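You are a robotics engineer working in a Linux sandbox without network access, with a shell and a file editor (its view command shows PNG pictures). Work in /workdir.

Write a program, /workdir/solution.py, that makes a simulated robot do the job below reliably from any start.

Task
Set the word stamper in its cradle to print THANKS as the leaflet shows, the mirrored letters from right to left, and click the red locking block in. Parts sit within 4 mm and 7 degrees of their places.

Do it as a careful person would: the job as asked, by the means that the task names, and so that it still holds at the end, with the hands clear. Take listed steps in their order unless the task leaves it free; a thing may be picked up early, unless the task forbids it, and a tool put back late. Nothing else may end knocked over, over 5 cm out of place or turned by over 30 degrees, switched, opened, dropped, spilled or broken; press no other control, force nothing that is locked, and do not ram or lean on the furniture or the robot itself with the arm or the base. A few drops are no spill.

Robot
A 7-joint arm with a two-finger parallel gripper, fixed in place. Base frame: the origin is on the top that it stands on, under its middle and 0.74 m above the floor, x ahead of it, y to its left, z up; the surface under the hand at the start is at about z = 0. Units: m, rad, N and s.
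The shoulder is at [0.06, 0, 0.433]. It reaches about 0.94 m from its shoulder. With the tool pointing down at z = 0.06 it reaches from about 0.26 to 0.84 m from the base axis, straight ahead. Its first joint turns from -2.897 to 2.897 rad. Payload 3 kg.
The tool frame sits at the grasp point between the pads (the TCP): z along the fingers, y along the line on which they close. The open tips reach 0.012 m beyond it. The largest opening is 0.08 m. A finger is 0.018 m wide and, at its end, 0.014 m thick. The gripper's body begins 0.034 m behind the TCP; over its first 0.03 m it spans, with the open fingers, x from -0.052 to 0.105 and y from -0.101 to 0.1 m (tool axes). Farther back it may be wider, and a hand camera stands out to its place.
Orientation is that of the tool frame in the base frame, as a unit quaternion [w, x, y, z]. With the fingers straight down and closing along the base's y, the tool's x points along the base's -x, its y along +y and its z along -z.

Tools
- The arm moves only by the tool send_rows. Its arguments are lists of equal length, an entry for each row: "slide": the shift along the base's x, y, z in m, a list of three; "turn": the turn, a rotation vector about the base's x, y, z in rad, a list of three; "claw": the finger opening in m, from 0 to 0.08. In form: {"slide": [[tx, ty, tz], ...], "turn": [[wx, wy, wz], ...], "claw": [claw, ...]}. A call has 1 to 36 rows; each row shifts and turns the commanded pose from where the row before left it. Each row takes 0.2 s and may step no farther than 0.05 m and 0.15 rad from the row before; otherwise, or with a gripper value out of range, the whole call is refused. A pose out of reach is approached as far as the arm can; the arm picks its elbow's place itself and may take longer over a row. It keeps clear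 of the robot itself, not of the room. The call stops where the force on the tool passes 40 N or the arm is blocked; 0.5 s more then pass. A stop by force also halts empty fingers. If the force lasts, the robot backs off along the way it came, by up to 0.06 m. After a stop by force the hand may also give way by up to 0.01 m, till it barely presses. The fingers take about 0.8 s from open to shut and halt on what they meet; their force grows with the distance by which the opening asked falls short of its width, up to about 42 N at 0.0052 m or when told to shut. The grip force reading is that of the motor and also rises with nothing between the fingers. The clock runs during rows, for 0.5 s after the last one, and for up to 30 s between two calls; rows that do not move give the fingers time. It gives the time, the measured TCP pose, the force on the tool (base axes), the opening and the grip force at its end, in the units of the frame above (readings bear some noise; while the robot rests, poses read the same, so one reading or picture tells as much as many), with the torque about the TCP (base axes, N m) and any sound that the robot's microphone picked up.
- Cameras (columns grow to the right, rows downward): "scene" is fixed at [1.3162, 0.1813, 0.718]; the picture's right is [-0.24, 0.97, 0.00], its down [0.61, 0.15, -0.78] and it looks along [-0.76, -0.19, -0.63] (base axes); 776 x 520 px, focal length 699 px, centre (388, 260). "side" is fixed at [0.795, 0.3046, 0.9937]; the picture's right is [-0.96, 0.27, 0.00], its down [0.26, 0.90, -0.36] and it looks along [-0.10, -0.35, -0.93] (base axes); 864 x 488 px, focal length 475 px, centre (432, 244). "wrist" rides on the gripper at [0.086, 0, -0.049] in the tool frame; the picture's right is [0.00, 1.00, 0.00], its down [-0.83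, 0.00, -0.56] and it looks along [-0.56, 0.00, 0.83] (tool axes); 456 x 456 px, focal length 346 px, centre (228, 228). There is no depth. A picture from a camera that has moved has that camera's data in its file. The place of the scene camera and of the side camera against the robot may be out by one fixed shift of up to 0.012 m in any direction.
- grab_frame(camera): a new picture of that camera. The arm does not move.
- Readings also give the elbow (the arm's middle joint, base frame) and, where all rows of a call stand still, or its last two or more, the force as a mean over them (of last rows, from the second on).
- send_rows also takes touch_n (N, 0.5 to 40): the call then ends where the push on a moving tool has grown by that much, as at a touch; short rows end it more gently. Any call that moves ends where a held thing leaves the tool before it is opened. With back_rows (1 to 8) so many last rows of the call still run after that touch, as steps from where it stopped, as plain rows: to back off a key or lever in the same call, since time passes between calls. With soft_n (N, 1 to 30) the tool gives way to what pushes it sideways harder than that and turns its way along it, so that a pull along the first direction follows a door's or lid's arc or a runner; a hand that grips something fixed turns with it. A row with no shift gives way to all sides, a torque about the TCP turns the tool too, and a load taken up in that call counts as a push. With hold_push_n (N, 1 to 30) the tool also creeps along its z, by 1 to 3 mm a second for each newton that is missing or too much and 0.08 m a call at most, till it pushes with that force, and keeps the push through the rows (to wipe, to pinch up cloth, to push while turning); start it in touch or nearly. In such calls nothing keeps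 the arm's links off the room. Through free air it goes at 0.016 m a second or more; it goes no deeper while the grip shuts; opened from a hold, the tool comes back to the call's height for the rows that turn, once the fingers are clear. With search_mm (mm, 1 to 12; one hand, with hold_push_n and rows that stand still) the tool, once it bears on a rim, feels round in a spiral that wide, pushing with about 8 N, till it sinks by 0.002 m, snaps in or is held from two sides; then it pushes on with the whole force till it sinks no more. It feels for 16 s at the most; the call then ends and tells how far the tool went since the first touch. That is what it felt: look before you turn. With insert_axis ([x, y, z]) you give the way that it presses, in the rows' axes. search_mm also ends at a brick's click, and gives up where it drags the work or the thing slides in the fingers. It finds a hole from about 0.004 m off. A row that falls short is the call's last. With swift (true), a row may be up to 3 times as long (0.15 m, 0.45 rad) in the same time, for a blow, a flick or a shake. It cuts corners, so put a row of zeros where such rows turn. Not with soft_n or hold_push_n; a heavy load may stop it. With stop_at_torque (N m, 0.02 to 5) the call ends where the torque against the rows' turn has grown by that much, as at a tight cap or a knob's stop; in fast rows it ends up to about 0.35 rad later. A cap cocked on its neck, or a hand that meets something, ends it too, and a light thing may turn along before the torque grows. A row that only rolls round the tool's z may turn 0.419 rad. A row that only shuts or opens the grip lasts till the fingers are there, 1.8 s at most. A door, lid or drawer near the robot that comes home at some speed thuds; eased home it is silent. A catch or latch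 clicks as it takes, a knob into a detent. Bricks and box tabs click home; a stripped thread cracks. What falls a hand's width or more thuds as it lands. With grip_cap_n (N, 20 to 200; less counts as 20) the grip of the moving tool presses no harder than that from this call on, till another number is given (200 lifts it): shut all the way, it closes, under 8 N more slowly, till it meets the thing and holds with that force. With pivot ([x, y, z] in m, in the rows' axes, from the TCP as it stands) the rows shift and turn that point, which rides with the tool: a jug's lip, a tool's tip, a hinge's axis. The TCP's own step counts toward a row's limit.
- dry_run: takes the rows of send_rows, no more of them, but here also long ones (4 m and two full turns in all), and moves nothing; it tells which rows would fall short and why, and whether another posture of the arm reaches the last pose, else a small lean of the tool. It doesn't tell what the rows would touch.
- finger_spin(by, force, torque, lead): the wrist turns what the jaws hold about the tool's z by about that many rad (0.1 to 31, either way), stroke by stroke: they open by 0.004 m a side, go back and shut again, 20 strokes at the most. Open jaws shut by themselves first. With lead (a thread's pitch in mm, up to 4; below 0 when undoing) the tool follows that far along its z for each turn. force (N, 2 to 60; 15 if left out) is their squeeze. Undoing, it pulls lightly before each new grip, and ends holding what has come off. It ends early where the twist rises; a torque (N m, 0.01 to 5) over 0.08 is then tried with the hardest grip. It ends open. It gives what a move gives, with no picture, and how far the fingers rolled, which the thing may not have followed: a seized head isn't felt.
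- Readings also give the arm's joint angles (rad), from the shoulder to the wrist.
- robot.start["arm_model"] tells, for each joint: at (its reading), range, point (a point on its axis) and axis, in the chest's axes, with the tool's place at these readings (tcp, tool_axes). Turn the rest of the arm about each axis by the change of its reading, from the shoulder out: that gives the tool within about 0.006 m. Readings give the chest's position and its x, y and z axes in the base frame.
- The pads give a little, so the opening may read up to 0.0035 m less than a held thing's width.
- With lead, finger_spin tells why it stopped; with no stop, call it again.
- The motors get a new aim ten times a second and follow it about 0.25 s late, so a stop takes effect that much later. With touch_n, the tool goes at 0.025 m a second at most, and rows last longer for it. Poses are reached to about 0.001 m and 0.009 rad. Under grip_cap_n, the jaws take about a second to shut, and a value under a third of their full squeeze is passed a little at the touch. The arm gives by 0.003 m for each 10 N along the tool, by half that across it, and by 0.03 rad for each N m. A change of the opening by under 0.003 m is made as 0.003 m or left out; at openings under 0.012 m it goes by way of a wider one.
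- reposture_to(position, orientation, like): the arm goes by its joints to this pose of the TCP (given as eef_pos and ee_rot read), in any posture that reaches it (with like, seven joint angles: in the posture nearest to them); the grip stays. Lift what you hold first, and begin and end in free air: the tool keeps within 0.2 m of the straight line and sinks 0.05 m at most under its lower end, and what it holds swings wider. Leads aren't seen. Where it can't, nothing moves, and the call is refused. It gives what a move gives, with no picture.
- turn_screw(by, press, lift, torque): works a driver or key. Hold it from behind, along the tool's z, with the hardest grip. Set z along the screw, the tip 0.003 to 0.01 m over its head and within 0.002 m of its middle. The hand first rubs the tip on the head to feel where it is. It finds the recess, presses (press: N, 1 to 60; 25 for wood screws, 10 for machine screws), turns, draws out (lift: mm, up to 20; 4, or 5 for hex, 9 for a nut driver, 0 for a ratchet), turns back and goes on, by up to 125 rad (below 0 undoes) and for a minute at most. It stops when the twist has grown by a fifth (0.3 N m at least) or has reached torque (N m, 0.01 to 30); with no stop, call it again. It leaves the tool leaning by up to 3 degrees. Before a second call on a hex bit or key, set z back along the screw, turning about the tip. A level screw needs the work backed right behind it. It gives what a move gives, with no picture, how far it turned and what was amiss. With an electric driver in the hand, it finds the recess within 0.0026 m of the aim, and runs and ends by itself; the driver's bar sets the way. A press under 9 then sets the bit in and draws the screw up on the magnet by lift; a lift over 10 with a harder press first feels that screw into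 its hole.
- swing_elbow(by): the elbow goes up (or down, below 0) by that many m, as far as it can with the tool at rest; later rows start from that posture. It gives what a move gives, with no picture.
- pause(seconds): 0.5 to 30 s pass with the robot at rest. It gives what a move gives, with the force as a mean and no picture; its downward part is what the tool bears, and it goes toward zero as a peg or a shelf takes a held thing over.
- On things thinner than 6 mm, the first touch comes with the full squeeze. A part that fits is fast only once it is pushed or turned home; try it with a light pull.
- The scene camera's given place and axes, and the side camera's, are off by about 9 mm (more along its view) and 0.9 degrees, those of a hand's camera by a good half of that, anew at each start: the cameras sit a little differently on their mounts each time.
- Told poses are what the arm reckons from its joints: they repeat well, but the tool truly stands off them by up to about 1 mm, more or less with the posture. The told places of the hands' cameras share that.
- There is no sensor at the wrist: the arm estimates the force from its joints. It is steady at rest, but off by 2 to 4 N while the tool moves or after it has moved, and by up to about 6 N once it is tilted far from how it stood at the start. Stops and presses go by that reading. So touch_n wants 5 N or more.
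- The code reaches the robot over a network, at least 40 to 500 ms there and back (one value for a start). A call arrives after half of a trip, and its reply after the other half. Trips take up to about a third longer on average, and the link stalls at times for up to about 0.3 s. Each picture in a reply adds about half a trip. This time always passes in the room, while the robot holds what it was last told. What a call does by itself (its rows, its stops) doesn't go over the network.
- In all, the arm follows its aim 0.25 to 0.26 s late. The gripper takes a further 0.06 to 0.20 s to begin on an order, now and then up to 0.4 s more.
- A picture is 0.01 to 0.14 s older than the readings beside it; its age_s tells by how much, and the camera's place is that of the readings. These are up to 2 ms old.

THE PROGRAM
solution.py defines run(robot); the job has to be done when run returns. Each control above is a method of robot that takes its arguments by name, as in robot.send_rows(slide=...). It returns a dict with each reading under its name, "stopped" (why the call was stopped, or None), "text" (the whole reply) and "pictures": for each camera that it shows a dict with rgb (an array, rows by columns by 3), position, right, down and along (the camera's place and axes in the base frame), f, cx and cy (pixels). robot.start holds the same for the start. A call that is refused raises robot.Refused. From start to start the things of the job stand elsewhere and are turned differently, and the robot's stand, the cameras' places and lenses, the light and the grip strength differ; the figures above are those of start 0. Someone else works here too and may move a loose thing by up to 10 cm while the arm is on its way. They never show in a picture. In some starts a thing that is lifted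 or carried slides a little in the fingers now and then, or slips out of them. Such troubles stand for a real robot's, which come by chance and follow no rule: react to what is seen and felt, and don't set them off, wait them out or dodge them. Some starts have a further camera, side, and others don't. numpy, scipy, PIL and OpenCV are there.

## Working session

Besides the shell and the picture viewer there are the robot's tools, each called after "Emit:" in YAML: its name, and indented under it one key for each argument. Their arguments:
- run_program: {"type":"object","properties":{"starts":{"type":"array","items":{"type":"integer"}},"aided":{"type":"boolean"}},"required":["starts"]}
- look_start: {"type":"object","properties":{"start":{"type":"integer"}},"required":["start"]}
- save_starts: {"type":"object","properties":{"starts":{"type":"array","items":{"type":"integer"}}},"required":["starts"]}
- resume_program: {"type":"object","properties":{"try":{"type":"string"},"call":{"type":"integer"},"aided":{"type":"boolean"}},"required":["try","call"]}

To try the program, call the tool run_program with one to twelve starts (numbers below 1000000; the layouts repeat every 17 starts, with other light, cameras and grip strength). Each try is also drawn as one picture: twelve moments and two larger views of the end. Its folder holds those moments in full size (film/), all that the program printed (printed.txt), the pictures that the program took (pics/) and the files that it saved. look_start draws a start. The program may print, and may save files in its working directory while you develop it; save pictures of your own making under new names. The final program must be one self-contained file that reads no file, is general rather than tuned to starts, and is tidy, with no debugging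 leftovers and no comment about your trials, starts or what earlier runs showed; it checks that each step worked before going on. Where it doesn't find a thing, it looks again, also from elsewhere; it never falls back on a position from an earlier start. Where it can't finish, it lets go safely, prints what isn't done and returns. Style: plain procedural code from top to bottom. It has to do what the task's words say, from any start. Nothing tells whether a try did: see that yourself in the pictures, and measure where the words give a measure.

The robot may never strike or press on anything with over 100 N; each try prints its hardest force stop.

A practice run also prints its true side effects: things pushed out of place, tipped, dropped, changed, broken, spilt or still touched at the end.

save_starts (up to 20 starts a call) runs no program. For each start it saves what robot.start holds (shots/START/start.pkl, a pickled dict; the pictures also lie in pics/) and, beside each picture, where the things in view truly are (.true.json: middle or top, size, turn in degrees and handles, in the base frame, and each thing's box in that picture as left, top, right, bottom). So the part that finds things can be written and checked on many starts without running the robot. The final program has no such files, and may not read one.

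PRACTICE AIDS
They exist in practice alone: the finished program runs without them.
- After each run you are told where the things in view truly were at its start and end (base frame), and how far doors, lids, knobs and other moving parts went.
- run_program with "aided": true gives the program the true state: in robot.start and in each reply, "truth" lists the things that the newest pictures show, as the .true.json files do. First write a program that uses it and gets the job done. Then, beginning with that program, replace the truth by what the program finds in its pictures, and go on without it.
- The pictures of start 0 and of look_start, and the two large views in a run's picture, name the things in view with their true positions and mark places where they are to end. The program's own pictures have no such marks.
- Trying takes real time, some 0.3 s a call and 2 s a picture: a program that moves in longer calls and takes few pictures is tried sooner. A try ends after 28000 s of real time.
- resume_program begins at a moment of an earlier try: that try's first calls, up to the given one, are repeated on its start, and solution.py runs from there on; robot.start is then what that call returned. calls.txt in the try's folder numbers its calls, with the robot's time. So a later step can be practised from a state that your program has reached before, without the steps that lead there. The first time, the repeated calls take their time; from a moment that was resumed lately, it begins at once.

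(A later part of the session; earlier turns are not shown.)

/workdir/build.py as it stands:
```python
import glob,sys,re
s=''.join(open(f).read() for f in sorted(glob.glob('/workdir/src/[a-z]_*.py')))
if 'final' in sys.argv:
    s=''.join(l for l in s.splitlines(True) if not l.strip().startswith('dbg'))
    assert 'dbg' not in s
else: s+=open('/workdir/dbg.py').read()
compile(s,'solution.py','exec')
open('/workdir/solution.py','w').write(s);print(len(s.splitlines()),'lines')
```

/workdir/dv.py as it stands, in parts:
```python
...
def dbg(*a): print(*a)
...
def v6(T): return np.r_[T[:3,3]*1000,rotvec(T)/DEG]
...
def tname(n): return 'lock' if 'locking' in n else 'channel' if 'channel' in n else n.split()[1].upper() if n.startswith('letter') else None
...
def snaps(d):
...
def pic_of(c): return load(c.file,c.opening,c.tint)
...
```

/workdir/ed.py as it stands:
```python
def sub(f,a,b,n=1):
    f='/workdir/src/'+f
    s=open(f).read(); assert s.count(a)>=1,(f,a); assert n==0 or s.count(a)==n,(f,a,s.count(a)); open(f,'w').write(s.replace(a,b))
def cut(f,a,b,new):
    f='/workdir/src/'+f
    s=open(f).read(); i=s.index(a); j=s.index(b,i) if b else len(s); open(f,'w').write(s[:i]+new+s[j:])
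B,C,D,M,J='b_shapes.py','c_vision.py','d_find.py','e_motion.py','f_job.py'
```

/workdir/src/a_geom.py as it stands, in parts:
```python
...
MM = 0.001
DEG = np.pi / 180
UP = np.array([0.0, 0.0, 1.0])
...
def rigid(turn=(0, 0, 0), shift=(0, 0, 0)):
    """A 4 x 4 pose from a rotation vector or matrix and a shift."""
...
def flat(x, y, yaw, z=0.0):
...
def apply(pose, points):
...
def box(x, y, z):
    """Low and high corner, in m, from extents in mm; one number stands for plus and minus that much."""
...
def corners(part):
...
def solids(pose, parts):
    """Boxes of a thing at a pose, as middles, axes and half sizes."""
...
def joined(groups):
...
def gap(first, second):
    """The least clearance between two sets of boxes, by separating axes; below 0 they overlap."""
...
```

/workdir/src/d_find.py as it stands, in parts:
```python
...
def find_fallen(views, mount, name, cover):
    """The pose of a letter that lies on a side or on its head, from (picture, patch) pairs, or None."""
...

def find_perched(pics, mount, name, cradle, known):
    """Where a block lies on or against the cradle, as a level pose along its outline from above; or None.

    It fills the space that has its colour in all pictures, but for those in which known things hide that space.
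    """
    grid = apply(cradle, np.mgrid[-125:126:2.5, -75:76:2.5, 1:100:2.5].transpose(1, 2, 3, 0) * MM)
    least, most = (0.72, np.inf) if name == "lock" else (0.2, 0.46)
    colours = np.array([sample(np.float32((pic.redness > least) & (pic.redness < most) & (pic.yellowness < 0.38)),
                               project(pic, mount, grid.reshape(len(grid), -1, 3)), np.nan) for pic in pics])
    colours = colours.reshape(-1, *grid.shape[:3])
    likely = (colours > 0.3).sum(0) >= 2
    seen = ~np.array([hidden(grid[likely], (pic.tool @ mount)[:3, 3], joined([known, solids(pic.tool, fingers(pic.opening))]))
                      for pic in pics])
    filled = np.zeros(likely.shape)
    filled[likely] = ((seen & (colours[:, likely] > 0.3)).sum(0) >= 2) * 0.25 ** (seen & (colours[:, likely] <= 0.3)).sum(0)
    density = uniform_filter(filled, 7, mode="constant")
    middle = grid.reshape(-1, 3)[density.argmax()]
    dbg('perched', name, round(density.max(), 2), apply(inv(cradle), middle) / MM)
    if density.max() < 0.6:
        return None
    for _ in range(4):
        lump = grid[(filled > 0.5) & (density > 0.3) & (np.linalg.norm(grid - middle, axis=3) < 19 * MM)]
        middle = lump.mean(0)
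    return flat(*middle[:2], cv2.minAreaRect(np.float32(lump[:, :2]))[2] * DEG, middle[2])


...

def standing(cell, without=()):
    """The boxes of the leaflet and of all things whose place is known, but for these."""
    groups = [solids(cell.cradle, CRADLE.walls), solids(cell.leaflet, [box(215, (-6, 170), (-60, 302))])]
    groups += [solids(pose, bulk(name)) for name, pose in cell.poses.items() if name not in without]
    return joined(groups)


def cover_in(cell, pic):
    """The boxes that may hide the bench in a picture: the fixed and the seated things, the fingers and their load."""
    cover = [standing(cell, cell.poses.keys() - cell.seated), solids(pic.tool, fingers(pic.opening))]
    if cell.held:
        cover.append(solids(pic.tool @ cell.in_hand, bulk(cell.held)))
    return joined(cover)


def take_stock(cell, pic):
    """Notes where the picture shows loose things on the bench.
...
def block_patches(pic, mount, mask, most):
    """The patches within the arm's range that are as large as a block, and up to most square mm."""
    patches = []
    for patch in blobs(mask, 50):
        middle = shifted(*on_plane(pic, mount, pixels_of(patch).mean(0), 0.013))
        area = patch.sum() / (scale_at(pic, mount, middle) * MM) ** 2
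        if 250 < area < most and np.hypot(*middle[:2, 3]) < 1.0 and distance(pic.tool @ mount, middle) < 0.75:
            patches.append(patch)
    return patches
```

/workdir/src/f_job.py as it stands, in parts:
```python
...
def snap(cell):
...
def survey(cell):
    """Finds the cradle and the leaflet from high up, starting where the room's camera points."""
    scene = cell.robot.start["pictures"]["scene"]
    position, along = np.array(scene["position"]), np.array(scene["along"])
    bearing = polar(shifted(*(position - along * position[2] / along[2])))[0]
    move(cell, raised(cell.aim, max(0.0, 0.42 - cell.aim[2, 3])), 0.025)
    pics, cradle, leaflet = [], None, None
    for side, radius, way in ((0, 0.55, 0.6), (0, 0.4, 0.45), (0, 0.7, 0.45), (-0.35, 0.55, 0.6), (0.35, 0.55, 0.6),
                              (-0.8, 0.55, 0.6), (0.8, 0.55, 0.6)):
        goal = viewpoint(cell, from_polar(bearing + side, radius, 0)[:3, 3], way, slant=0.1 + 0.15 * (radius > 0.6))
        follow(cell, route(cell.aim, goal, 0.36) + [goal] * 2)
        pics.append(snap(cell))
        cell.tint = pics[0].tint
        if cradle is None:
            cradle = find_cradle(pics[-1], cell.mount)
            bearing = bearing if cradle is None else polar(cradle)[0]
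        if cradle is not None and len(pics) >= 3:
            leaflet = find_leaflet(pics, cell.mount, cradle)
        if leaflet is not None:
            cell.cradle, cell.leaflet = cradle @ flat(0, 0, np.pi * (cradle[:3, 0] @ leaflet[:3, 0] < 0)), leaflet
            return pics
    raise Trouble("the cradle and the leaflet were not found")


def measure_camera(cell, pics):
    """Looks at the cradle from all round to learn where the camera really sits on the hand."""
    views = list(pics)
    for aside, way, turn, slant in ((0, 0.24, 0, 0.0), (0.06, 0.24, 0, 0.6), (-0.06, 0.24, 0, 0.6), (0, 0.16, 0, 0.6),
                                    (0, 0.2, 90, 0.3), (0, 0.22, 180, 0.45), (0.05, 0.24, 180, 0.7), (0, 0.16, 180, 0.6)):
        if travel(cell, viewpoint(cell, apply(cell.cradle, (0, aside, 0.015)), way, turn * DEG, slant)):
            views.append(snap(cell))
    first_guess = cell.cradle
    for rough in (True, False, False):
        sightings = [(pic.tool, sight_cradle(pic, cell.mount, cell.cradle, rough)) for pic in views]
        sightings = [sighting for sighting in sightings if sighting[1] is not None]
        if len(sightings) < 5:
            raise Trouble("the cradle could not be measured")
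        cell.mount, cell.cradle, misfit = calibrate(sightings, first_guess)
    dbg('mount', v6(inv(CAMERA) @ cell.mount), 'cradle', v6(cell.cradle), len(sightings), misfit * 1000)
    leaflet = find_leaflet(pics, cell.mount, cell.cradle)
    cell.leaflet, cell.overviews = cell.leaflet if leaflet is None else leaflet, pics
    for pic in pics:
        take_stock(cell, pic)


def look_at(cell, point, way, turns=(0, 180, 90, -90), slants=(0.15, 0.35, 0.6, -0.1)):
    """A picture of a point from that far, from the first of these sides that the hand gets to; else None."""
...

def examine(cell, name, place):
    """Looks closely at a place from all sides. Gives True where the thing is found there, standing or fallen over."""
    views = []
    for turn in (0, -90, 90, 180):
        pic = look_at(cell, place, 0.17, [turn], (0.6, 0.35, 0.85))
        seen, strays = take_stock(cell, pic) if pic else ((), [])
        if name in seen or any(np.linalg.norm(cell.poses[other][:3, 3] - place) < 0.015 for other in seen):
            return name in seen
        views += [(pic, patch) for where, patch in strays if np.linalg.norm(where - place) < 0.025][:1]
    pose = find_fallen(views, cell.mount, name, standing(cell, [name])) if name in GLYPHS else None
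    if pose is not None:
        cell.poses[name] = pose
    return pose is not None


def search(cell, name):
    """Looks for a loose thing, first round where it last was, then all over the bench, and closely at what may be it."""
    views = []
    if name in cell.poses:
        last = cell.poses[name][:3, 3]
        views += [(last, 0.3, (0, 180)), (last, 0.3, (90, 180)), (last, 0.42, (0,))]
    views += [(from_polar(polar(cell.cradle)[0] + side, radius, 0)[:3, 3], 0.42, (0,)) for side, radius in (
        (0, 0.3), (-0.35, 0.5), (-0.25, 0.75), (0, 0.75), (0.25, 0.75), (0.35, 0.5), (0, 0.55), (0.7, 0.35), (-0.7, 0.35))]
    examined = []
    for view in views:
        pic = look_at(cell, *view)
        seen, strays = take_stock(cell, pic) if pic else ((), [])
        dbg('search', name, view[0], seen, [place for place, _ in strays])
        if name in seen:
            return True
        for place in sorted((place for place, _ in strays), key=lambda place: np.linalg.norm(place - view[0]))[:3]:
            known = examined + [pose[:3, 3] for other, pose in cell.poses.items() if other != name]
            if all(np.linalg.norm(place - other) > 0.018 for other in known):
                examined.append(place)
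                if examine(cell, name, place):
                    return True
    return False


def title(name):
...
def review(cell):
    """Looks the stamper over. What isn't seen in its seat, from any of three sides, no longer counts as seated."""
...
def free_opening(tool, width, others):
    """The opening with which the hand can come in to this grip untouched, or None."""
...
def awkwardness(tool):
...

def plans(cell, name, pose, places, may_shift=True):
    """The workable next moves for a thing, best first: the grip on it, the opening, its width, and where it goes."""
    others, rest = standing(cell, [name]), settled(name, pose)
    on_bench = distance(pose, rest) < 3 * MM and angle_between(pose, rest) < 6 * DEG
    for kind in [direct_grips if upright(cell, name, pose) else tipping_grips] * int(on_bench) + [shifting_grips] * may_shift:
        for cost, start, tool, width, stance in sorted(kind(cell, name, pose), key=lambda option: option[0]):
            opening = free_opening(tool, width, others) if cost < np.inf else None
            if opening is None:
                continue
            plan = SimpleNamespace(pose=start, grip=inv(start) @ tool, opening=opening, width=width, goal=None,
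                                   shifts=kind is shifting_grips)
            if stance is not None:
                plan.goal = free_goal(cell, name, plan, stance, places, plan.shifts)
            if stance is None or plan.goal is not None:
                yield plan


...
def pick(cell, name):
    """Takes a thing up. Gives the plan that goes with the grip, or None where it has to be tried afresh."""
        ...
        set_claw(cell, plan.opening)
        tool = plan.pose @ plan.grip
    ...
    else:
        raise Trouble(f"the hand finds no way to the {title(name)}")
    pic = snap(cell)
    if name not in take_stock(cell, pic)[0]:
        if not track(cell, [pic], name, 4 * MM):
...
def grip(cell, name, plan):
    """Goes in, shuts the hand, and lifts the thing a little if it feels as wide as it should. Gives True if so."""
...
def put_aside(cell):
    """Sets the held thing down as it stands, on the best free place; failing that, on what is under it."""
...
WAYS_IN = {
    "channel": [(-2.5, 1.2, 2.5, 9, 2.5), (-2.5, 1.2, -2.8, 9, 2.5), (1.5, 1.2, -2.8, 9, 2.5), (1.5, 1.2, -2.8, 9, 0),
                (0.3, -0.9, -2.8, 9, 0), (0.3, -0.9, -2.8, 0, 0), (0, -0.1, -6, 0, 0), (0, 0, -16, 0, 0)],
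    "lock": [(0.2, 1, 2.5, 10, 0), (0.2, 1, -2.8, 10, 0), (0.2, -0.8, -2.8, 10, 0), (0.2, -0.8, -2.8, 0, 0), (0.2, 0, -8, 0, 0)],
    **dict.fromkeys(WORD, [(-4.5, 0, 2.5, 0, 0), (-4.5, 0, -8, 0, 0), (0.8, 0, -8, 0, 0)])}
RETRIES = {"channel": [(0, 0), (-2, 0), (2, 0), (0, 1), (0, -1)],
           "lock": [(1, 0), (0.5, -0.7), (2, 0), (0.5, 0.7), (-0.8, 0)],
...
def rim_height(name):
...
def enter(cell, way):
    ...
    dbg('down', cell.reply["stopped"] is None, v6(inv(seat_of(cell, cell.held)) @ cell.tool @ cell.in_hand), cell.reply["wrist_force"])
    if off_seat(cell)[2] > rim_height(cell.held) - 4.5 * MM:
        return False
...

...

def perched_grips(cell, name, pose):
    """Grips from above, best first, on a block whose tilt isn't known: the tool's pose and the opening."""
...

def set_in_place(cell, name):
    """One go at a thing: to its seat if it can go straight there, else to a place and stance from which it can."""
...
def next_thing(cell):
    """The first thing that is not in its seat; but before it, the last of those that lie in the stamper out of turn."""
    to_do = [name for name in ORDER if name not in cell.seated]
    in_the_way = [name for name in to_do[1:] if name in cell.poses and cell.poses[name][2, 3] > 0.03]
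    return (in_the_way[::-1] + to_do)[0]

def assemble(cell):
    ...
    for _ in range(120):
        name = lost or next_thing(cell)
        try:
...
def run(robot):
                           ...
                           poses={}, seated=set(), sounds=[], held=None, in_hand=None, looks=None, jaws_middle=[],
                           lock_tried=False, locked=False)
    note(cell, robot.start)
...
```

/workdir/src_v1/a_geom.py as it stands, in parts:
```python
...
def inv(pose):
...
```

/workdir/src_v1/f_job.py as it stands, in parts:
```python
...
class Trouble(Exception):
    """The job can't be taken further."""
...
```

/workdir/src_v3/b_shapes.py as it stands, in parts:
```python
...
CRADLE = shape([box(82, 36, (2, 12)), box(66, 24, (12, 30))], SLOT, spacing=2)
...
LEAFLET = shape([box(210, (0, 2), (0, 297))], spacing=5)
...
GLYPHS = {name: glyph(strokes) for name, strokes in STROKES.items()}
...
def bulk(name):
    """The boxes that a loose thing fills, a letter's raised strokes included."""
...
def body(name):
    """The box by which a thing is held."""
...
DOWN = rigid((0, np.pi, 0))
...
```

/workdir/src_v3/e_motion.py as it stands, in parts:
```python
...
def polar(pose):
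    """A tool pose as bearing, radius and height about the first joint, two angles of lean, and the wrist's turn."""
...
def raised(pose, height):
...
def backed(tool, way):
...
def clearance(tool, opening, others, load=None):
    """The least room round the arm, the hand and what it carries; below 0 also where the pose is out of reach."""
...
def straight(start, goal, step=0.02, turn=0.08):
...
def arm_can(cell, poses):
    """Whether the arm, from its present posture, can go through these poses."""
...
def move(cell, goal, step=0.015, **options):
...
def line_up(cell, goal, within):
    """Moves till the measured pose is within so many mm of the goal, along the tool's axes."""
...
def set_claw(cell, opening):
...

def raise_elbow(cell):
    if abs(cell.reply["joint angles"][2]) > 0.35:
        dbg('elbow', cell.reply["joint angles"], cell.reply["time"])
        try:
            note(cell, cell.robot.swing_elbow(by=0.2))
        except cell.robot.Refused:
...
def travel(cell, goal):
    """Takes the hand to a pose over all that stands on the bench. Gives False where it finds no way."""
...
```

```bash
cd /workdir && cat > e1.py <<'E'
from ed import *
cut(J,'    "channel": [(-2.5, 1.2, 2.5, 9','    "lock": [(0.2, 1, 2.5','''    "channel": [(-2.5, 1.6, 2.5, 14, 3.5), (-2.5, 1.6, -4.5, 14, 3.5), (1.8, 1.6, -4.5, 14, 3.5), (1.8, 1.2, -4.5, 14, 0),
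                (0.6, 0, -4.5, 14, 0), (0.6, -0.9, -4.5, 0, 0), (0.2, -0.2, -8, 0, 0), (0, 0, -16, 0, 0)],
''')
sub(J,'rim_height(cell.held) - 4.5 * MM:','rim_height(cell.held) / 2:')
sub(J,'"channel": [(0, 0), (-2, 0), (2, 0), (0, 1), (0, -1)]','"channel": [(1.5, 0), (-1.5, 0), (0, -1), (0, 1), (3, 0), (-3, 0)]')
cut(D,'def standing','def cover_in','''def standing(cell, without=()):
    """The boxes of all things whose place is known, but for these; of the leaflet, and of the wall behind it."""
    wall = apply(inv(cell.cradle) @ cell.leaflet, corners(LEAFLET.parts[0]))[:, 1].max() / MM
    groups = [solids(cell.cradle, CRADLE.walls + [box(1500, (wall, wall + 300), (0, 1500))]),
              solids(cell.leaflet, [box(213, (-4, 170), (-60, 302)), box((-700, -290), (-4, 170), (-60, 302))])]
    groups += [solids(pose, bulk(name)) for name, pose in cell.poses.items() if name not in without]
    return joined(groups)


''')
sub(D,'np.hypot(*middle[:2, 3]) < 1.0 and','0.2 < np.hypot(*middle[:2, 3]) < 1.0 and')
sub(D,'''def find_perched(pics, mount, name, cradle, known):
    """Where a block lies on or against the cradle, as a level pose along its outline from above; or None.
''','''def find_lump(pics, mount, name, frame, space, known):
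    """Where, within a space, a block lies on or against other things: a level pose along its outline, or None.
''')
sub(D,'''apply(cradle, np.mgrid[-125:126:2.5, -75:76:2.5, 1:100:2.5].transpose(1, 2, 3, 0) * MM)''',
'''apply(frame, np.stack(np.meshgrid(*(np.arange(*extent, 2.5 * MM) for extent in space.T), indexing="ij"), 3))''')
sub(D,"apply(inv(cradle), middle) / MM)","apply(inv(frame), middle) / MM, len(pics))")
sub(M,'''                raise_elbow(cell)
                return True
''','''                raise_elbow(cell)
                return True
            if "force" in (cell.reply["stopped"] or ""):
                return False
''')
sub(J,'(-0.35, 0.55, 0.6), (0.35, 0.55, 0.6),\n                              (-0.8, 0.55, 0.6), (0.8, 0.55, 0.6)):','(-0.2, 0.55, 0.6), (0.2, 0.55, 0.6),\n                              (-0.4, 0.5, 0.6), (0.4, 0.5, 0.6)):')
sub(J,'''    for pic in pics:
        take_stock(cell, pic)
''','''    for pic in views:
        take_stock(cell, pic)
''')
cut(J,'def examine','def search','''def views_round(cell, place, way):
    """Pictures of a place from above, and from all sides that the hand gets to."""
    sides = [((turn, turn + 35, turn - 35), (0.7, 0.5)) for turn in (0, -90, 90, 180)]
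    for turns, slants in [((0, 90, -90, 180), (0.1, 0.25))] + sides:
        pic = look_at(cell, place, way, turns, slants)
        if pic:
            yield pic


def note_lump(cell, name, pics, frame, space):
    """Gives True where the pictures show a lump like this block in that space, and notes its rough pose."""
    pose = find_lump(pics, cell.mount, name, frame, space, standing(cell, [name])) if len(pics) > 2 else None
    if pose is not None:
        cell.poses[name], cell.rough = pose, name
    return pose is not None


def examine(cell, name, place):
    """Looks closely at a place from all sides. Gives True where the thing is found there, standing or fallen over."""
    pics, views = [], []
    for pic in views_round(cell, place, 0.17):
        seen, strays = take_stock(cell, pic)
        if name in seen or any(np.linalg.norm(cell.poses[other][:3, 3] - place) < 0.015 for other in seen):
            return name in seen
        pics.append(pic)
        views += [(pic, patch) for where, patch in strays if np.linalg.norm(where - place) < 0.025][:1]
    pose = find_fallen(views, cell.mount, name, standing(cell, [name])) if name in GLYPHS and len(views) > 1 else None
    if pose is not None:
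        cell.poses[name] = pose
    return pose is not None or name != "channel" and note_lump(cell, name, pics, flat(*place[:2], 0), box(35, 35, (1, 60)))


def examine_stamper(cell, name):
    """Gives True where a block is found on or against the stamper."""
    pics = list(views_round(cell, apply(cell.cradle, (0, 0, 0.035)), 0.23))
    for pic in pics:
        take_stock(cell, pic)
    return note_lump(cell, name, pics, cell.cradle, box(105, 60, (1, 100)))


''')
cut(J,'def perched_grips','def set_in_place','''def drag_out(cell, name):
    """Moves a block that lies askew or hemmed in to a free place, with any grip that the hand gets to."""
    pose = cell.poses[name]
    for tool, opening in itertools.islice(rough_grips(cell, name, pose), 8):
        dbg('plan', name, 'perched', v6(inv(cell.cradle) @ pose), v6(inv(pose) @ tool), opening)
        set_claw(cell, opening)
        if travel(cell, backed(tool, 0.07)) and arm_can(cell, straight(cell.aim, tool)):
            line_up(cell, backed(tool, 0.035), (1.5, 1.5, 1.5))
            cell.rough = None
            grip(cell, name, SimpleNamespace(grip=inv(pose) @ tool, opening=opening, width=None, shifts=True))
            put_aside(cell)
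            raise Lost
    raise Trouble(f"the hand finds no way to the {title(name)}")


def recover(cell, name):
    """Finds a thing that isn't where it was thought to be, and sees what it may have knocked."""
    move(cell, raised(cell.aim, max(0.0, 0.16 - cell.aim[2, 3])), 0.02)
    set_claw(cell, 0.08)
    block = name != "channel"
    over_stamper = name in cell.poses and gap(solids(cell.poses[name], bulk(name)), solids(cell.cradle, CRADLE.parts)) < 0.05
    if not (block and over_stamper and examine_stamper(cell, name) or search(cell, name)
            or block and examine_stamper(cell, name)):
        raise Trouble(f"the {title(name)} was not found")
    if cell.rough == name:
        drag_out(cell, name)
    review(cell)


''')
sub(J,'''def plans(cell''','''def rough_grips(cell, name, pose):
    """Grips, best first, that close on a block from any side and let the jaws square it up: tool pose and opening."""
    others, grips = standing(cell, [name]), []
    for turn, lean, offset, depth in itertools.product(
            np.arange(0, 360, 15) * DEG, np.array([0, 20, 35, 50, -20, -35]) * DEG, (0, 3, -3, 6, -6), range(4, 20, 3)):
        frame = flat(*pose[:2, 3], turn, pose[2, 3])
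        tool = backed(frame @ rigid((0, lean, 0), (offset * MM, 0, 0)) @ DOWN, depth * MM)
        across = np.abs(frame[:3, 1] @ pose[:3, :3])
        width = 38 * MM if cell.rough == name else across @ np.ptp(body(name), axis=0)
        cost = 3 * np.arccos(min(1, across.max())) + 2 * abs(lean) + abs(offset) / 3 + depth / 4
        grips.append((cost + awkwardness(tool), tool, width))
    for room, (cost, tool, width) in itertools.product((1.5 * MM, -0.5 * MM), sorted(grips, key=lambda entry: entry[0])):
        if cost < np.inf and clearance(tool, 18 * MM, others) > room and free_opening(tool, width, others):
            yield tool, free_opening(tool, width, others)


def plans(cell''')
sub(J,'''    else:
        raise Trouble(f"the hand finds no way to the {title(name)}")
    pic = snap(cell)''','''    else:
        drag_out(cell, name)
    pic = snap(cell)''')
sub(J,'locked=False)','locked=False, rough=None)')
sub(J,'name = lost or next_thing(cell)','name = lost or next_thing(cell)')
sub(J,'''    """The first thing that is not in its seat; but before it, the last of those that lie in the stamper out of turn."""
''','''    """The first thing that is not in its seat; but before it, what hasn't been found or lies in the stamper out of turn."""
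''')
sub(J,'return (in_the_way[::-1] + to_do)[0]','return ([name for name in to_do if name not in cell.poses] + in_the_way[::-1] + to_do)[0]')
E
python e1.py && python build.py && python chk.py && cat > t30.py <<'E'
from dv import *
exec(open('src/f_job.py').read())
for d,name in (('017_start14','K'),('017_start11','T'),('017_start2','lock')):
    S=snaps('runs/'+d);c=S[max(S)];c.rough=None
    if name=='lock':
        t=time.time();pics=[pic_of(S[n]) for n in (239,240,244,245)]
        c.poses[name]=find_lump(pics,c.mount,name,flat(.723,.409,0),box(35,35,(1,60)),standing(c,[name]));c.rough=name;print(v6(c.poses[name]),time.time()-t)
    t=time.time();print([(polar(g),o) for g,o in itertools.islice(rough_grips(c,name,c.poses[name]),2)],time.time()-t)
E
python t30.py
```

```text
1660 lines
unused in blobs {'count'}
unused in shifting_grips {'cell'}
unused in dbg_drop {'cell'}
unused globals {'run', 'time', '_LOG'}
[(array([-0.95,  0.69,  0.02,  0.  ,  0.  , -1.67]), np.float64(0.041468034237006554)), (array([-0.94,  0.69,  0.02,  0.  , -0.  , -1.94]), np.float64(0.04888790686626893))] 1.289982557296753
[(array([-0.78,  0.42,  0.02,  0.24, -0.25,  0.78]), np.float64(0.045115054852086514)), (array([-0.78,  0.42,  0.02,  0.25, -0.25,  0.78]), np.float64(0.05111505485208651))] 2.1974904537200928
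perched lock 0.95 [ 0.  -2.5 13.5] 4
[722.03 406.33  15.95   0.     0.    90.  ] 0.09554433822631836
[(array([ 0.55,  0.78,  0.02, -0.59, -0.14,  1.8 ]), 0.046), (array([ 0.56,  0.77,  0.03, -0.31, -0.16,  2.06]), 0.043)] 1.5553381443023682
```

```bash
cd /workdir && cat > e1.py <<'E'
from ed import *
sub(J,'''    others, grips = standing(cell, [name]), []
    for turn, lean, offset, depth in''','''    others, middle, grips = standing(cell, [name]), apply(pose, body(name).mean(0)), []
    for turn, lean, offset, depth in''')
sub(J,'frame = flat(*pose[:2, 3], turn, pose[2, 3])','frame = rigid(turn * UP, middle)')
sub(J,'''        grips.append((cost + awkwardness(tool), tool, width))
''','''        if width < 0.066:
            grips.append((cost + awkwardness(tool), tool, width))
''')
sub(J,'that close on a block from any side','that close on a thing from any side')
sub(J,'Moves a block that lies askew','Moves a thing that lies askew')
E
python e1.py && python build.py
```

```text
1661 lines
```

Emit:
run_program:
  starts: [2,14,11,9]
  aided: true

```text
start 2: the program ran to its end; ended at 1632 s after 1062 calls; force stops 0; side effects: none; picture: runs/018_start2/film.png
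truly, at the start (base frame, m): stamper channel middle [0.413, 0.595, 0.022], turned 104.0 degrees; letter t block middle [0.34, 0.286, 0.014], turned 103.0 degrees; letter h block middle [0.34, 0.423, 0.014], turned 165.0 degrees; letter a block middle [0.568, 0.514, 0.014], turned -66.0 degrees; letter n block middle [0.352, 0.108, 0.014], turned -51.0 degrees; letter k block middle [0.307, 0.376, 0.014], turned 169.0 degrees; letter s block middle [0.395, 0.26, 0.014], turned -82.0 degrees; locking block middle [0.621, 0.374, 0.008], turned -72.0 degrees; stamper cradle middle [0.456, 0.393, 0.015], turned -135.0 degrees; stamper leaflet middle [0.648, 0.172, 0.133], turned -133.0 degrees; letter y block middle [0.269, 0.226, 0.014], turned 50.0 degrees; letter r block middle [0.272, 0.138, 0.014], turned -130.0 degrees; letter e block middle [0.668, 0.52, 0.014], turned -135.0 degrees
truly, at the end (base frame, m): stamper channel middle [0.459, 0.396, 0.034], turned -134.0 degrees; letter t block middle [0.414, 0.351, 0.06], turned -134.0 degrees; letter h block middle [0.428, 0.366, 0.06], turned -134.0 degrees; letter a block middle [0.442, 0.38, 0.06], turned -134.0 degrees; letter n block middle [0.456, 0.394, 0.06], turned 46.0 degrees; letter k block middle [0.47, 0.409, 0.06], turned -134.0 degrees; letter s block middle [0.484, 0.423, 0.06], turned 46.0 degrees; locking block middle [0.498, 0.437, 0.058], turned -134.0 degrees; stamper cradle middle [0.456, 0.393, 0.015], turned -135.0 degrees; letter y block middle [0.269, 0.226, 0.014], turned 50.0 degrees; stamper leaflet middle [0.648, 0.172, 0.133], turned -133.0 degrees; letter e block middle [0.668, 0.52, 0.014], turned -135.0 degrees; letter r block middle [0.272, 0.138, 0.014], turned -130.0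 degrees
Done: the stamper is set to print THANKS and the locking block has clicked in.

start 14: the program ran to its end; ended at 407 s after 220 calls; force stops 0; side effects: none; picture: runs/018_start14/film.png
truly, at the start (base frame, m): stamper channel middle [0.691, -0.431, 0.022], turned 64.0 degrees; letter t block middle [0.374, -0.436, 0.014], turned -6.0 degrees; letter h block middle [0.614, -0.385, 0.014], turned -137.0 degrees; letter a block middle [0.42, -0.531, 0.014], turned 0.0 degrees; letter n block middle [0.286, -0.373, 0.014], turned -147.0 degrees; letter k block middle [0.499, -0.29, 0.014], turned -101.0 degrees; letter s block middle [0.378, -0.335, 0.014], turned 8.0 degrees; locking block middle [0.499, -0.566, 0.008], turned -9.0 degrees; stamper leaflet middle [0.231, -0.574, 0.133], turned 145.0 degrees; letter r block middle [0.244, -0.237, 0.014], turned 140.0 degrees; letter y block middle [0.332, -0.233, 0.014], turned -40.0 degrees; stamper cradle middle [0.499, -0.421, 0.015], turned 135.0 degrees
truly, at the end (base frame, m): stamper channel middle [0.501, -0.423, 0.034], turned 135.0 degrees; letter t block middle [0.638, -0.322, 0.01], turned 66.0 degrees; letter h block middle [0.614, -0.385, 0.014], turned -137.0 degrees; letter a block middle [0.42, -0.531, 0.014], turned 0.0 degrees; letter n block middle [0.286, -0.373, 0.014], turned -147.0 degrees; letter k block middle [0.499, -0.29, 0.014], turned -101.0 degrees; letter s block middle [0.378, -0.335, 0.014], turned 8.0 degrees; locking block middle [0.499, -0.566, 0.008], turned -9.0 degrees; stamper cradle middle [0.499, -0.421, 0.015], turned 135.0 degrees; letter y block middle [0.332, -0.233, 0.014], turned -40.0 degrees; stamper leaflet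 middle [0.231, -0.574, 0.133], turned 145.0 degrees; letter e block middle [0.626, -0.633, 0.014], turned 135.0 degrees; letter r block middle [0.244, -0.237, 0.014], turned 140.0 degrees
Not done, since the hand finds no way to the letter T. Not in place: letter T, letter H, letter A, letter N, letter K, letter S, locking block

start 11: the program ran to its end; ended at 196 s after 164 calls; force stops 0; side effects: none; picture: runs/018_start11/film.png
truly, at the start (base frame, m): stamper channel middle [0.685, 0.058, 0.022], turned -147.0 degrees; letter t block middle [0.382, -0.228, 0.014], turned 18.0 degrees; letter h block middle [0.405, -0.077, 0.014], turned 27.0 degrees; letter a block middle [0.664, -0.118, 0.014], turned 159.0 degrees; letter n block middle [0.293, -0.131, 0.014], turned 43.0 degrees; letter k block middle [0.409, -0.012, 0.014], turned 101.0 degrees; letter s block middle [0.485, -0.212, 0.014], turned -141.0 degrees; locking block middle [0.545, -0.185, 0.008], turned -26.0 degrees; stamper leaflet middle [0.61, -0.383, 0.133], turned 174.0 degrees; stamper cradle middle [0.55, -0.095, 0.015], turned 180.0 degrees; letter y block middle [0.3, -0.08, 0.014], turned 5.0 degrees; letter r block middle [0.24, -0.145, 0.014], turned -175.0 degrees
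truly, at the end (base frame, m): stamper channel middle [0.553, -0.095, 0.034], turned -180.0 degrees; letter t block middle [0.373, -0.292, 0.014], turned 20.0 degrees; letter h block middle [0.405, -0.077, 0.014], turned 27.0 degrees; letter a block middle [0.664, -0.118, 0.014], turned 159.0 degrees; letter n block middle [0.293, -0.131, 0.014], turned 43.0 degrees; letter k block middle [0.409, -0.012, 0.014], turned 101.0 degrees; letter s block middle [0.485, -0.212, 0.014], turned -141.0 degrees; locking block middle [0.545, -0.185, 0.008], turned -26.0 degrees; stamper cradle middle [0.55, -0.095, 0.015], turned -180.0 degrees; letter e block middle [0.79, -0.155, 0.014], turned 180.0 degrees; stamper leaflet middle [0.61, -0.383, 0.133], turned 174.0 degrees; letter y block middle [0.3, -0.08, 0.014], turned 5.0 degrees
Not done, since the hand finds no way to the letter T. Not in place: letter T, letter H, letter A, letter N, letter K, letter S, locking block

start 9: the program ran to its end; ended at 2264 s after 1379 calls; force stops 0; side effects: st y tipped; st y was pushed out of place; picture: runs/018_start9/film.png
truly, at the start (base frame, m): stamper channel middle [0.798, 0.182, 0.022], turned -176.0 degrees; letter t block middle [0.461, -0.071, 0.014], turned 124.0 degrees; letter h block middle [0.6, 0.158, 0.014], turned 85.0 degrees; letter a block middle [0.821, 0.011, 0.014], turned 46.0 degrees; letter n block middle [0.402, -0.115, 0.014], turned -124.0 degrees; letter k block middle [0.502, 0.155, 0.014], turned 135.0 degrees; letter s block middle [0.555, -0.005, 0.014], turned -49.0 degrees; locking block middle [0.876, 0.015, 0.008], turned -124.0 degrees; letter r block middle [0.39, 0.005, 0.014], turned -175.0 degrees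; stamper leaflet middle [0.727, -0.226, 0.133], turned 178.0 degrees; letter y block middle [0.45, 0.07, 0.014], turned 5.0 degrees
truly, at the end (base frame, m): stamper channel middle [0.703, 0.054, 0.034], turned 180.0 degrees; letter t block middle [0.64, 0.054, 0.06], turned -180.0 degrees; letter h block middle [0.66, 0.055, 0.06], turned -180.0 degrees; letter a block middle [0.68, 0.055, 0.06], turned -180.0 degrees; letter n block middle [0.7, 0.055, 0.06], turned 0.0 degrees; letter k block middle [0.72, 0.055, 0.06], turned -180.0 degrees; letter s block middle [0.74, 0.055, 0.06], turned 0.0 degrees; locking block middle [0.76, 0.054, 0.058], turned -180.0 degrees; stamper cradle middle [0.7, 0.055, 0.015], turned -180.0 degrees; stamper leaflet middle [0.727, -0.226, 0.133], turned 178.0 degrees; letter y block middle [0.824, 0.234, 0.01], turned -142.0 degrees; letter e block middle [0.94, -0.005, 0.014], turned 180.0 degrees; letter r block middle [0.39, 0.005, 0.014], turned -175.0 degrees
Done: the stamper is set to print THANKS and the locking block has clicked in.
```

```bash
cd /workdir; N=14 ./lg.sh runs/018_start14 runs/018_start11 | cut -c1-300; tail -14 runs/018_start14/log.txt | cut -c1-200; echo;  grep -A14 -E "^\[23\]" runs/018_start11/log.txt | cut -c1-200 | head -24; N=30 ./lg.sh runs/018_start9 | cut -c1-600
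```

```text
== runs/018_start14
 ch! T! <F> <DROP> T^ T^ T^ T^
[25] perched T 0.19 [-67.5 27.5 21. ] 5
[29] NO GRIP True False 0.0
[29] LOST T
[33] NO GRIP True False 0.0
[33] LOST T
[37] NO GRIP True False 0.0
[37] LOST T
[41] NO GRIP True False 0.0
[41] LOST T
[45] END 407.3
== runs/018_start11
 ch! T~ T^ T^ T^ T^ T^ T^ T^ T^
[15] seat cradle 0.0 [-0. 0. -0. 0. 0. 0.]
[16] seat cradle 0.0 [-0. 0. -0. 0. 0. 0.]
[16] home False [-2. -0.1 0.5 0.1 0.2 -0. ] [2.9, 0.4, -2.1]
[18] track T 0.0 [ 4. -1.9 0. 0. -0. -0.2]
[18] LOST T
[20] END 196.2
[41] seat channel 0.74 True [-0.3 -0.1 -0.1  0.   0.  -0. ]
[41]    seated channel True [ 0.9 -0.3 -0.1 -0.1 -0.   0.1]
[41] plan T perched [-201.6 -283.8   13.7    0.     0.2  135. ] [ -3.6 -13.4  17.1 -91.1 118.7  28.7] 0.03953017360824186
[41]    line [-0.6  0.9  0.1 -0.1 -0.1 -0. ]
[41] grip T 0.0 25.6 [1.8, -1.0, -1.7] [ 0.2 -0.  -0.  -0.1 -0.1 -0. ]
[41] NO GRIP True False 0.0
[41] LOST T
[41] elbow [-0.714, 1.108, 0.452, 1.091, -0.613, 0.595, -2.854] 382.9
[41]    -> [-0.618, 1.072, 0.29, 1.108, -0.403, 0.555, -2.943] 383.9 [-0.2  0.1 -0.1  0.1  0.1  0.1] None
[42] search T [ 0.842 -0.362  0.013] set() [array([ 0.638, -0.323,  0.013])]
[45] seat cradle 0.73 [ 0.1  0.3  0.   0.  -0.   0. ]
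[45] seat channel 0.77 True [ 0.   0.2  0.1 -0.  -0.   0. ]
[45]    seated channel True [ 0.9 -0.4 -0.  -0.1 -0.   0.1]
[45] END 407.3

== runs/018_start9
 ch! T~ T! <F> <DROP> T~ T~ T! T! H! <F> <DROP> H^ H~ H! <F> <DROP> H^ H~ H~ H! A! <F> <DROP> A! <F> <DROP> A^ A! N! <F> <DROP> N^ N~ N! K! <F> <DROP> K^ K~ K! S~ S! <F> <DROP> S^ S! <F> <DROP> S~ S~ S! lo~ lo~ <rolled> lo~ lo! <F> <DROP> lo^ lo! <F> <DROP> lo^ lo~ lo! <snap>
[28] perched T 0.15 [-67.5 27.5 21. ] 5
[58] perched H 1.0 [20. 2.5 61. ] 5
[60] LOST H
[79] perched H 1.0 [12.5 -2.5 61. ] 5
[81] LOST H
[110] perched A 0.32 [47.5 0. 83.5] 5
[120] perched A 1.0 [37.5 -2.5 83.5] 5
[122] LOST A
[138] perched N 1.0 [-2.5 2.5 61. ] 5
[140] LOST N
[165] perched K 1.0 [-45. -15. 71.] 5
[167] LOST K
[196] perched S 1.0 [-15. 5. 83.5] 5
[198] LOST S
[208] perched S 0.46 [-7.5 2.5 83.5] 5
[247] perched lock 0.95 [-60. 2.5 63.5] 5
[249] LOST lock
[259] perched lock 0.11 [-77.5 2.5 58.5] 5
[266] perched lock 0.0 [-35. -35. 1.] 5
[272] perched lock 1.0 [ 0. -5. 8.5] 5
[274] LOST lock
[286] END 2264.0
```

```bash
cd /workdir && cat > t33.py <<'E'
from dv import *
d,names=sys.argv[1].split(':');S=snaps('runs/'+d);last={}
for n,c in S.items():
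    for t in c.truth or []:
        k=tname(t['name'])
        if k and k in names.split(','):
            v=np.r_[t['centre'],t['yaw']]
            if k not in last or np.linalg.norm(v[:3]-last[k][:3])>.004: print(n,k,t['centre'],t['yaw'],'held',c.held);last[k]=v
E
python t33.py 018_start9:Y,T | head -20; grep -E "^\[(2[89]|3[0-6])\]" runs/018_start9/log.txt | grep -E "search|fallen|plan" | cut -c1-200; grep -E "^\[2[6-9]\]" runs/018_start14/log.txt | cut -c1-200|head; tail -22 runs/018_start11/log.txt | cut -c1-250|head -8; python t18.py 420 018_start14:27,28,29,45
```

```text
1 T [0.461, -0.071, 0.014] 124.0 held None
2 Y [0.45, 0.07, 0.014] 5.0 held None
20 T [0.606, 0.288, 0.045] -152.0 held T
21 T [0.606, 0.288, 0.014] -152.0 held None
24 T [0.562, 0.12, 0.01] -145.0 held None
39 T [0.731, 0.233, 0.04] 110.0 held T
40 T [0.731, 0.233, 0.01] 103.0 held None
43 T [0.731, 0.233, 0.046] 109.0 held T
44 T [0.732, 0.231, 0.014] 109.0 held None
48 T [0.647, 0.055, 0.1] 180.0 held T
49 T [0.646, 0.054, 0.076] 180.0 held T
50 T [0.641, 0.054, 0.06] 180.0 held None
106 Y [0.824, 0.234, 0.01] -142.0 held None
[29] search T [0.636 0.064 0.013] {'K', 'H', 'A', 'S'} [array([0.457, 0.07 , 0.013]), array([0.563, 0.121, 0.013])]
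[34] fallen T 5 1.64 (array([563.3, 121.2,  10.1,  33.8, -85.3,  33.9]), array([-0.728, -0.686,  0.   ]), np.float64(0.8476178045526095))
[35] plan T [ 0.23  0.52  0.02 -0.    0.    2.09] 0.0426 [ 0.34  0.71  0.02  0.   -0.    0.  ]
[26] search T [ 0.452 -0.382  0.013] {'N', 'K', 'S', 'A', 'lock'} [array([ 0.638, -0.317,  0.013])]
[29] seat cradle 0.75 [ 0.2 -0.1  0.   0.  -0.  -0. ]
[29] seat channel 0.75 True [ 0.3  0.  -0.   0.   0.   0.1]
[29]    seated channel True [ 0.9 -0.3 -0.  -0.1 -0.   0.1]
[29] plan T perched [-201.7 -289.5   13.6    0.     0.2  135.1] [ -4.4 -16.3  17.1 -91.1 118.7  28.7] 0.03953017360824186
[29]    line [ 0.6  0.2 -0.8 -0.   0.   0.1]
[29] grip T 0.0 25.6 [1.1, -1.7, -1.9] [-0.4 -0.5  0.1 -0.   0.   0.1]
[29] NO GRIP True False 0.0
[29] LOST T
[29] elbow [-0.778, 1.162, 0.597, 1.058, -0.799, 0.653, -2.786] 225.7
[20] plan T perched [ 177.3  198.    11.2   -0.2   -0.2 -160.4] [ -5.3   0.4   6.  161.3  -6.5  75.2] 0.03352303225507339
[20] untwist [-0.182, 0.346, -0.009, 2.11, 0.009, 0.684, 1.696]
[20] untwist [-0.173, 0.349, -0.017, 2.107, 0.012, 0.684, 1.693]
[20] plan T perched [ 177.3  198.    11.2   -0.2   -0.2 -160.4] [ -6.    0.5   4.1 161.3  -6.5  75.2] 0.03352303225507339
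[20] untwist [-0.164, 0.347, -0.026, 2.11, 0.017, 0.684, 1.689]
[20] untwist [-0.157, 0.346, -0.035, 2.11, 0.023, 0.684, 1.684]
[20] plan T perched [ 177.3  198.    11.2   -0.2   -0.2 -160.4] [ -7.6   0.6   7.9 161.3  -6.5  75.2] 0.030523032255073388
[20] untwist [-0.148, 0.347, -0.044, 2.108, 0.026, 0.684, 1.682]
```

View /workdir/v/snaps.png

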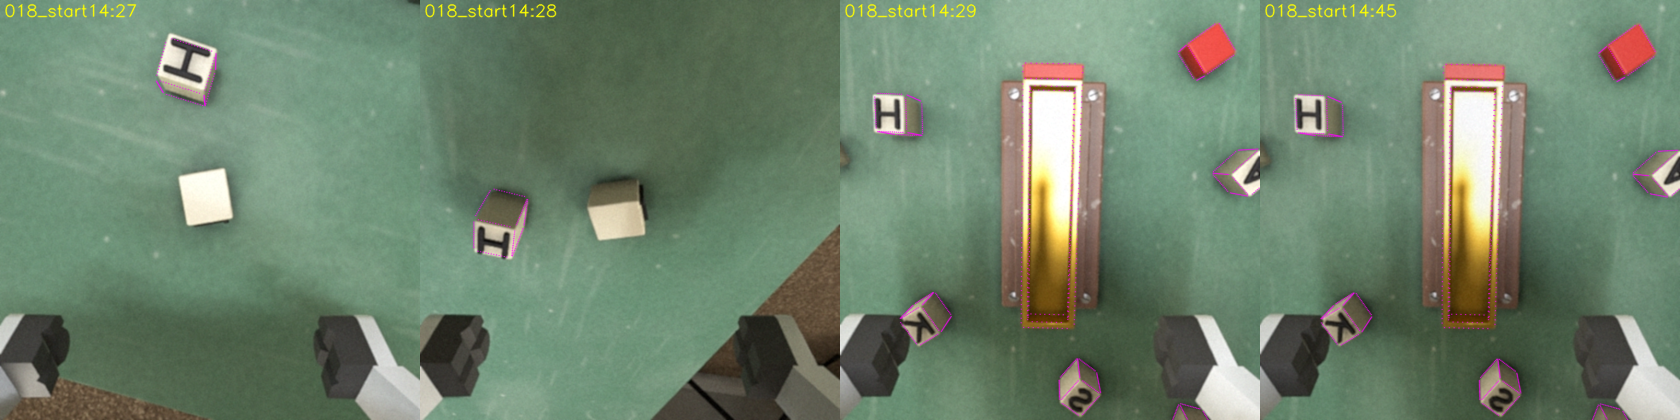

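```bash
cd /workdir && python - <<'E'
from dv import *
S=snaps('runs/018_start9')
print([(n,t['centre']) for n,c in S.items() for t in c.truth or [] if tname(t['name'])=='Y' and 25<n<110])
E
python t33.py 018_start9:H,A | head -40 | cut -c1-60 | paste - - ; grep -E "^\[(8[1-9]|9[0-9]|10[0-5])\]" runs/018_start9/log.txt | grep -E "search|fallen|plan|short|grip|FORCED" | cut -c1-170; grep -m3 -B1 -A3 -E "dry|untwist" runs/018_start11/log.txt | cut -c1-250
```

```text
[(26, [0.45, 0.07, 0.014]), (27, [0.45, 0.07, 0.014]), (28, [0.45, 0.07, 0.014]), (29, [0.45, 0.07, 0.014]), (30, [0.45, 0.07, 0.014]), (31, [0.45, 0.07, 0.014]), (32, [0.45, 0.07, 0.014]), (33, [0.45, 0.07, 0.014]), (34, [0.45, 0.07, 0.014]), (35, [0.45, 0.07, 0.014]), (36, [0.45, 0.07, 0.014]), (37, [0.45, 0.07, 0.014]), (38, [0.45, 0.07, 0.014]), (39, [0.45, 0.07, 0.014]), (40, [0.45, 0.07, 0.014]), (41, [0.45, 0.07, 0.014]), (42, [0.45, 0.07, 0.014]), (43, [0.45, 0.07, 0.014]), (44, [0.45, 0.07, 0.014]), (45, [0.45, 0.07, 0.014]), (46, [0.45, 0.07, 0.014]), (47, [0.45, 0.07, 0.014]), (48, [0.45, 0.07, 0.014]), (49, [0.45, 0.07, 0.014]), (50, [0.45, 0.07, 0.014]), (51, [0.45, 0.07, 0.014]), (52, [0.45, 0.07, 0.014]), (53, [0.45, 0.07, 0.014]), (54, [0.45, 0.07, 0.014]), (55, [0.45, 0.07, 0.014]), (56, [0.45, 0.07, 0.014]), (57, [0.45, 0.07, 0.014]), (58, [0.45, 0.07, 0.014]), (59, [0.45, 0.07, 0.014]), (60, [0.45, 0.07, 0.014]), (61, [0.45, 0.07, 0.014]), (62, [0.45, 0.07, 0.014]), (63, [0.45, 0.07, 0.014]), (64, [0.45, 0.07, 0.014]), (65, [0.45, 0.07, 0.014]), (66, [0.45, 0.07, 0.014]), (67, [0.45, 0.07, 0.014]), (68, [0.45, 0.07, 0.014]), (69, [0.45, 0.07, 0.014]), (70, [0.45, 0.07, 0.014]), (71, [0.45, 0.07, 0.014]), (72, [0.45, 0.07, 0.014]), (73, [0.45, 0.07, 0.014]), (74, [0.45, 0.07, 0.014]), (75, [0.45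, 0.07, 0.014]), (76, [0.45, 0.07, 0.014]), (77, [0.45, 0.07, 0.014]), (78, [0.45, 0.07, 0.014]), (79, [0.45, 0.07, 0.014]), (80, [0.45, 0.07, 0.014]), (81, [0.45, 0.07, 0.014]), (82, [0.45, 0.07, 0.014]), (83, [0.45, 0.07, 0.014]), (84, [0.45, 0.07, 0.014]), (85, [0.45, 0.07, 0.014]), (86, [0.45, 0.07, 0.014]), (87, [0.45, 0.07, 0.014]), (88, [0.45, 0.07, 0.014]), (89, [0.45, 0.07, 0.014]), (90, [0.45, 0.07, 0.014]), (91, [0.45, 0.07, 0.014]), (92, [0.45, 0.07, 0.014]), (93, [0.45, 0.07, 0.014]), (94, [0.45, 0.07, 0.014]), (95, [0.45, 0.07, 0.014]), (96, [0.45, 0.07, 0.014]), (97, [0.45, 0.07, 0.014]), (98, [0.45, 0.07, 0.014]), (99, [0.45, 0.07, 0.014]), (100, [0.45, 0.07, 0.014]), (101, [0.45, 0.07, 0.014]), (102, [0.45, 0.07, 0.014]), (103, [0.45, 0.07, 0.014]), (104, [0.45, 0.07, 0.014]), (105, [0.45, 0.07, 0.014]), (106, [0.824, 0.234, 0.01]), (107, [0.824, 0.234, 0.01]), (108, [0.824, 0.234, 0.01]), (109, [0.824, 0.234, 0.01])]
1 H [0.6, 0.158, 0.014] 85.0 held None	1 A [0.821, 0.011, 0.014] 46.0 held None
24 H [0.594, 0.178, 0.014] 108.0 held None	54 H [0.677, 0.054, 0.061] -90.0 held None
60 H [0.648, 0.205, 0.046] -69.0 held H	61 H [0.648, 0.206, 0.01] -161.0 held None
71 H [0.645, 0.203, 0.048] 109.0 held H	72 H [0.646, 0.208, 0.014] 106.0 held None
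75 H [0.692, 0.056, 0.061] -82.0 held None	81 H [0.645, 0.203, 0.043] -162.0 held H
82 H [0.641, 0.202, 0.01] 102.0 held None	92 H [0.634, 0.233, 0.04] 137.0 held H
93 H [0.634, 0.232, 0.01] 112.0 held None	96 H [0.634, 0.231, 0.051] 112.0 held H
97 H [0.63, 0.237, 0.014] 115.0 held None	100 H [0.666, 0.055, 0.1] 180.0 held H
101 H [0.665, 0.055, 0.076] 180.0 held H	102 H [0.66, 0.055, 0.06] 180.0 held None
116 A [0.66, 0.053, 0.089] 166.0 held None	122 A [0.644, 0.203, 0.045] 109.0 held A
123 A [0.644, 0.203, 0.014] 109.0 held None	128 A [0.685, 0.055, 0.1] -180.0 held A
129 A [0.686, 0.055, 0.076] -180.0 held A	130 A [0.68, 0.055, 0.06] -180.0 held None
[82] search H [0.645 0.205 0.013] {'K'} [array([0.642, 0.204, 0.013]), array([ 0.555, -0.005,  0.013]), array([0.792, 0.367, 0.013])]
[87] fallen H 5 1.55 (array([641.6, 203.9,  10. ,  81.9, -60.2,  81.9]), array([ 0.298, -0.954,  0.   ]), np.float64(0.773849767490495))
[88] plan H [0.33 0.62 0.02 0.   0.   1.54] 0.038 [0.39 0.62 0.02 0.   0.   1.57]
[90] grip H 0.0234 29.8 [0.7, 0.0, -2.4] [ 0.4  0.1 -0.2 -0.1 -0.3 -0.1]
[92] plan H [0.37 0.62 0.02 0.56 0.01 1.58] 0.038 [ 0.4   0.62  0.02 -0.84  0.01  1.55]
[94] grip H 0.0234 30.4 [0.6, -1.1, -1.9] [ 0.4  0.7 -0.5  0.1  0.   0.1]
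[96] plan H [0.38 0.62 0.02 0.   0.   1.57] 0.038 False
[98] grip H 0.0234 30.3 [1.4, 0.8, 0.8] [-0.1  0.3 -0.1 -0.2  0.1 -0.1]
[102] plan A [ 0.18  0.4   0.02 -0.    0.    3.14] 0.038 False
[104] grip A 0.0234 30.3 [2.3, 1.4, 0.4] [ 0.3  0.2 -0.2  0.2  0.  -0. ]
[105] FORCED A [  6.    5.   43.2   0.    0.  -17.3]
[20] plan T perched [ 177.3  198.    11.2   -0.2   -0.2 -160.4] [ -3.1   0.2   4.1 161.3  -6.5  75.2] 0.03352303225507339
[20] untwist [0.356, 0.621, -0.801, 1.904, -2.087, -0.527, -0.929]
[20] untwist [-0.147, 0.349, -0.045, 2.107, 0.028, 0.684, 1.682]
[20] plan T perched [ 177.3  198.    11.2   -0.2   -0.2 -160.4] [ -5.3   0.4   6.  161.3  -6.5  75.2] 0.03352303225507339
[20] untwist [-0.182, 0.346, -0.009, 2.11, 0.009, 0.684, 1.696]
[20] untwist [-0.173, 0.349, -0.017, 2.107, 0.012, 0.684, 1.693]
[20] plan T perched [ 177.3  198.    11.2   -0.2   -0.2 -160.4] [ -6.    0.5   4.1 161.3  -6.5  75.2] 0.03352303225507339
[20] untwist [-0.164, 0.347, -0.026, 2.11, 0.017, 0.684, 1.689]
```

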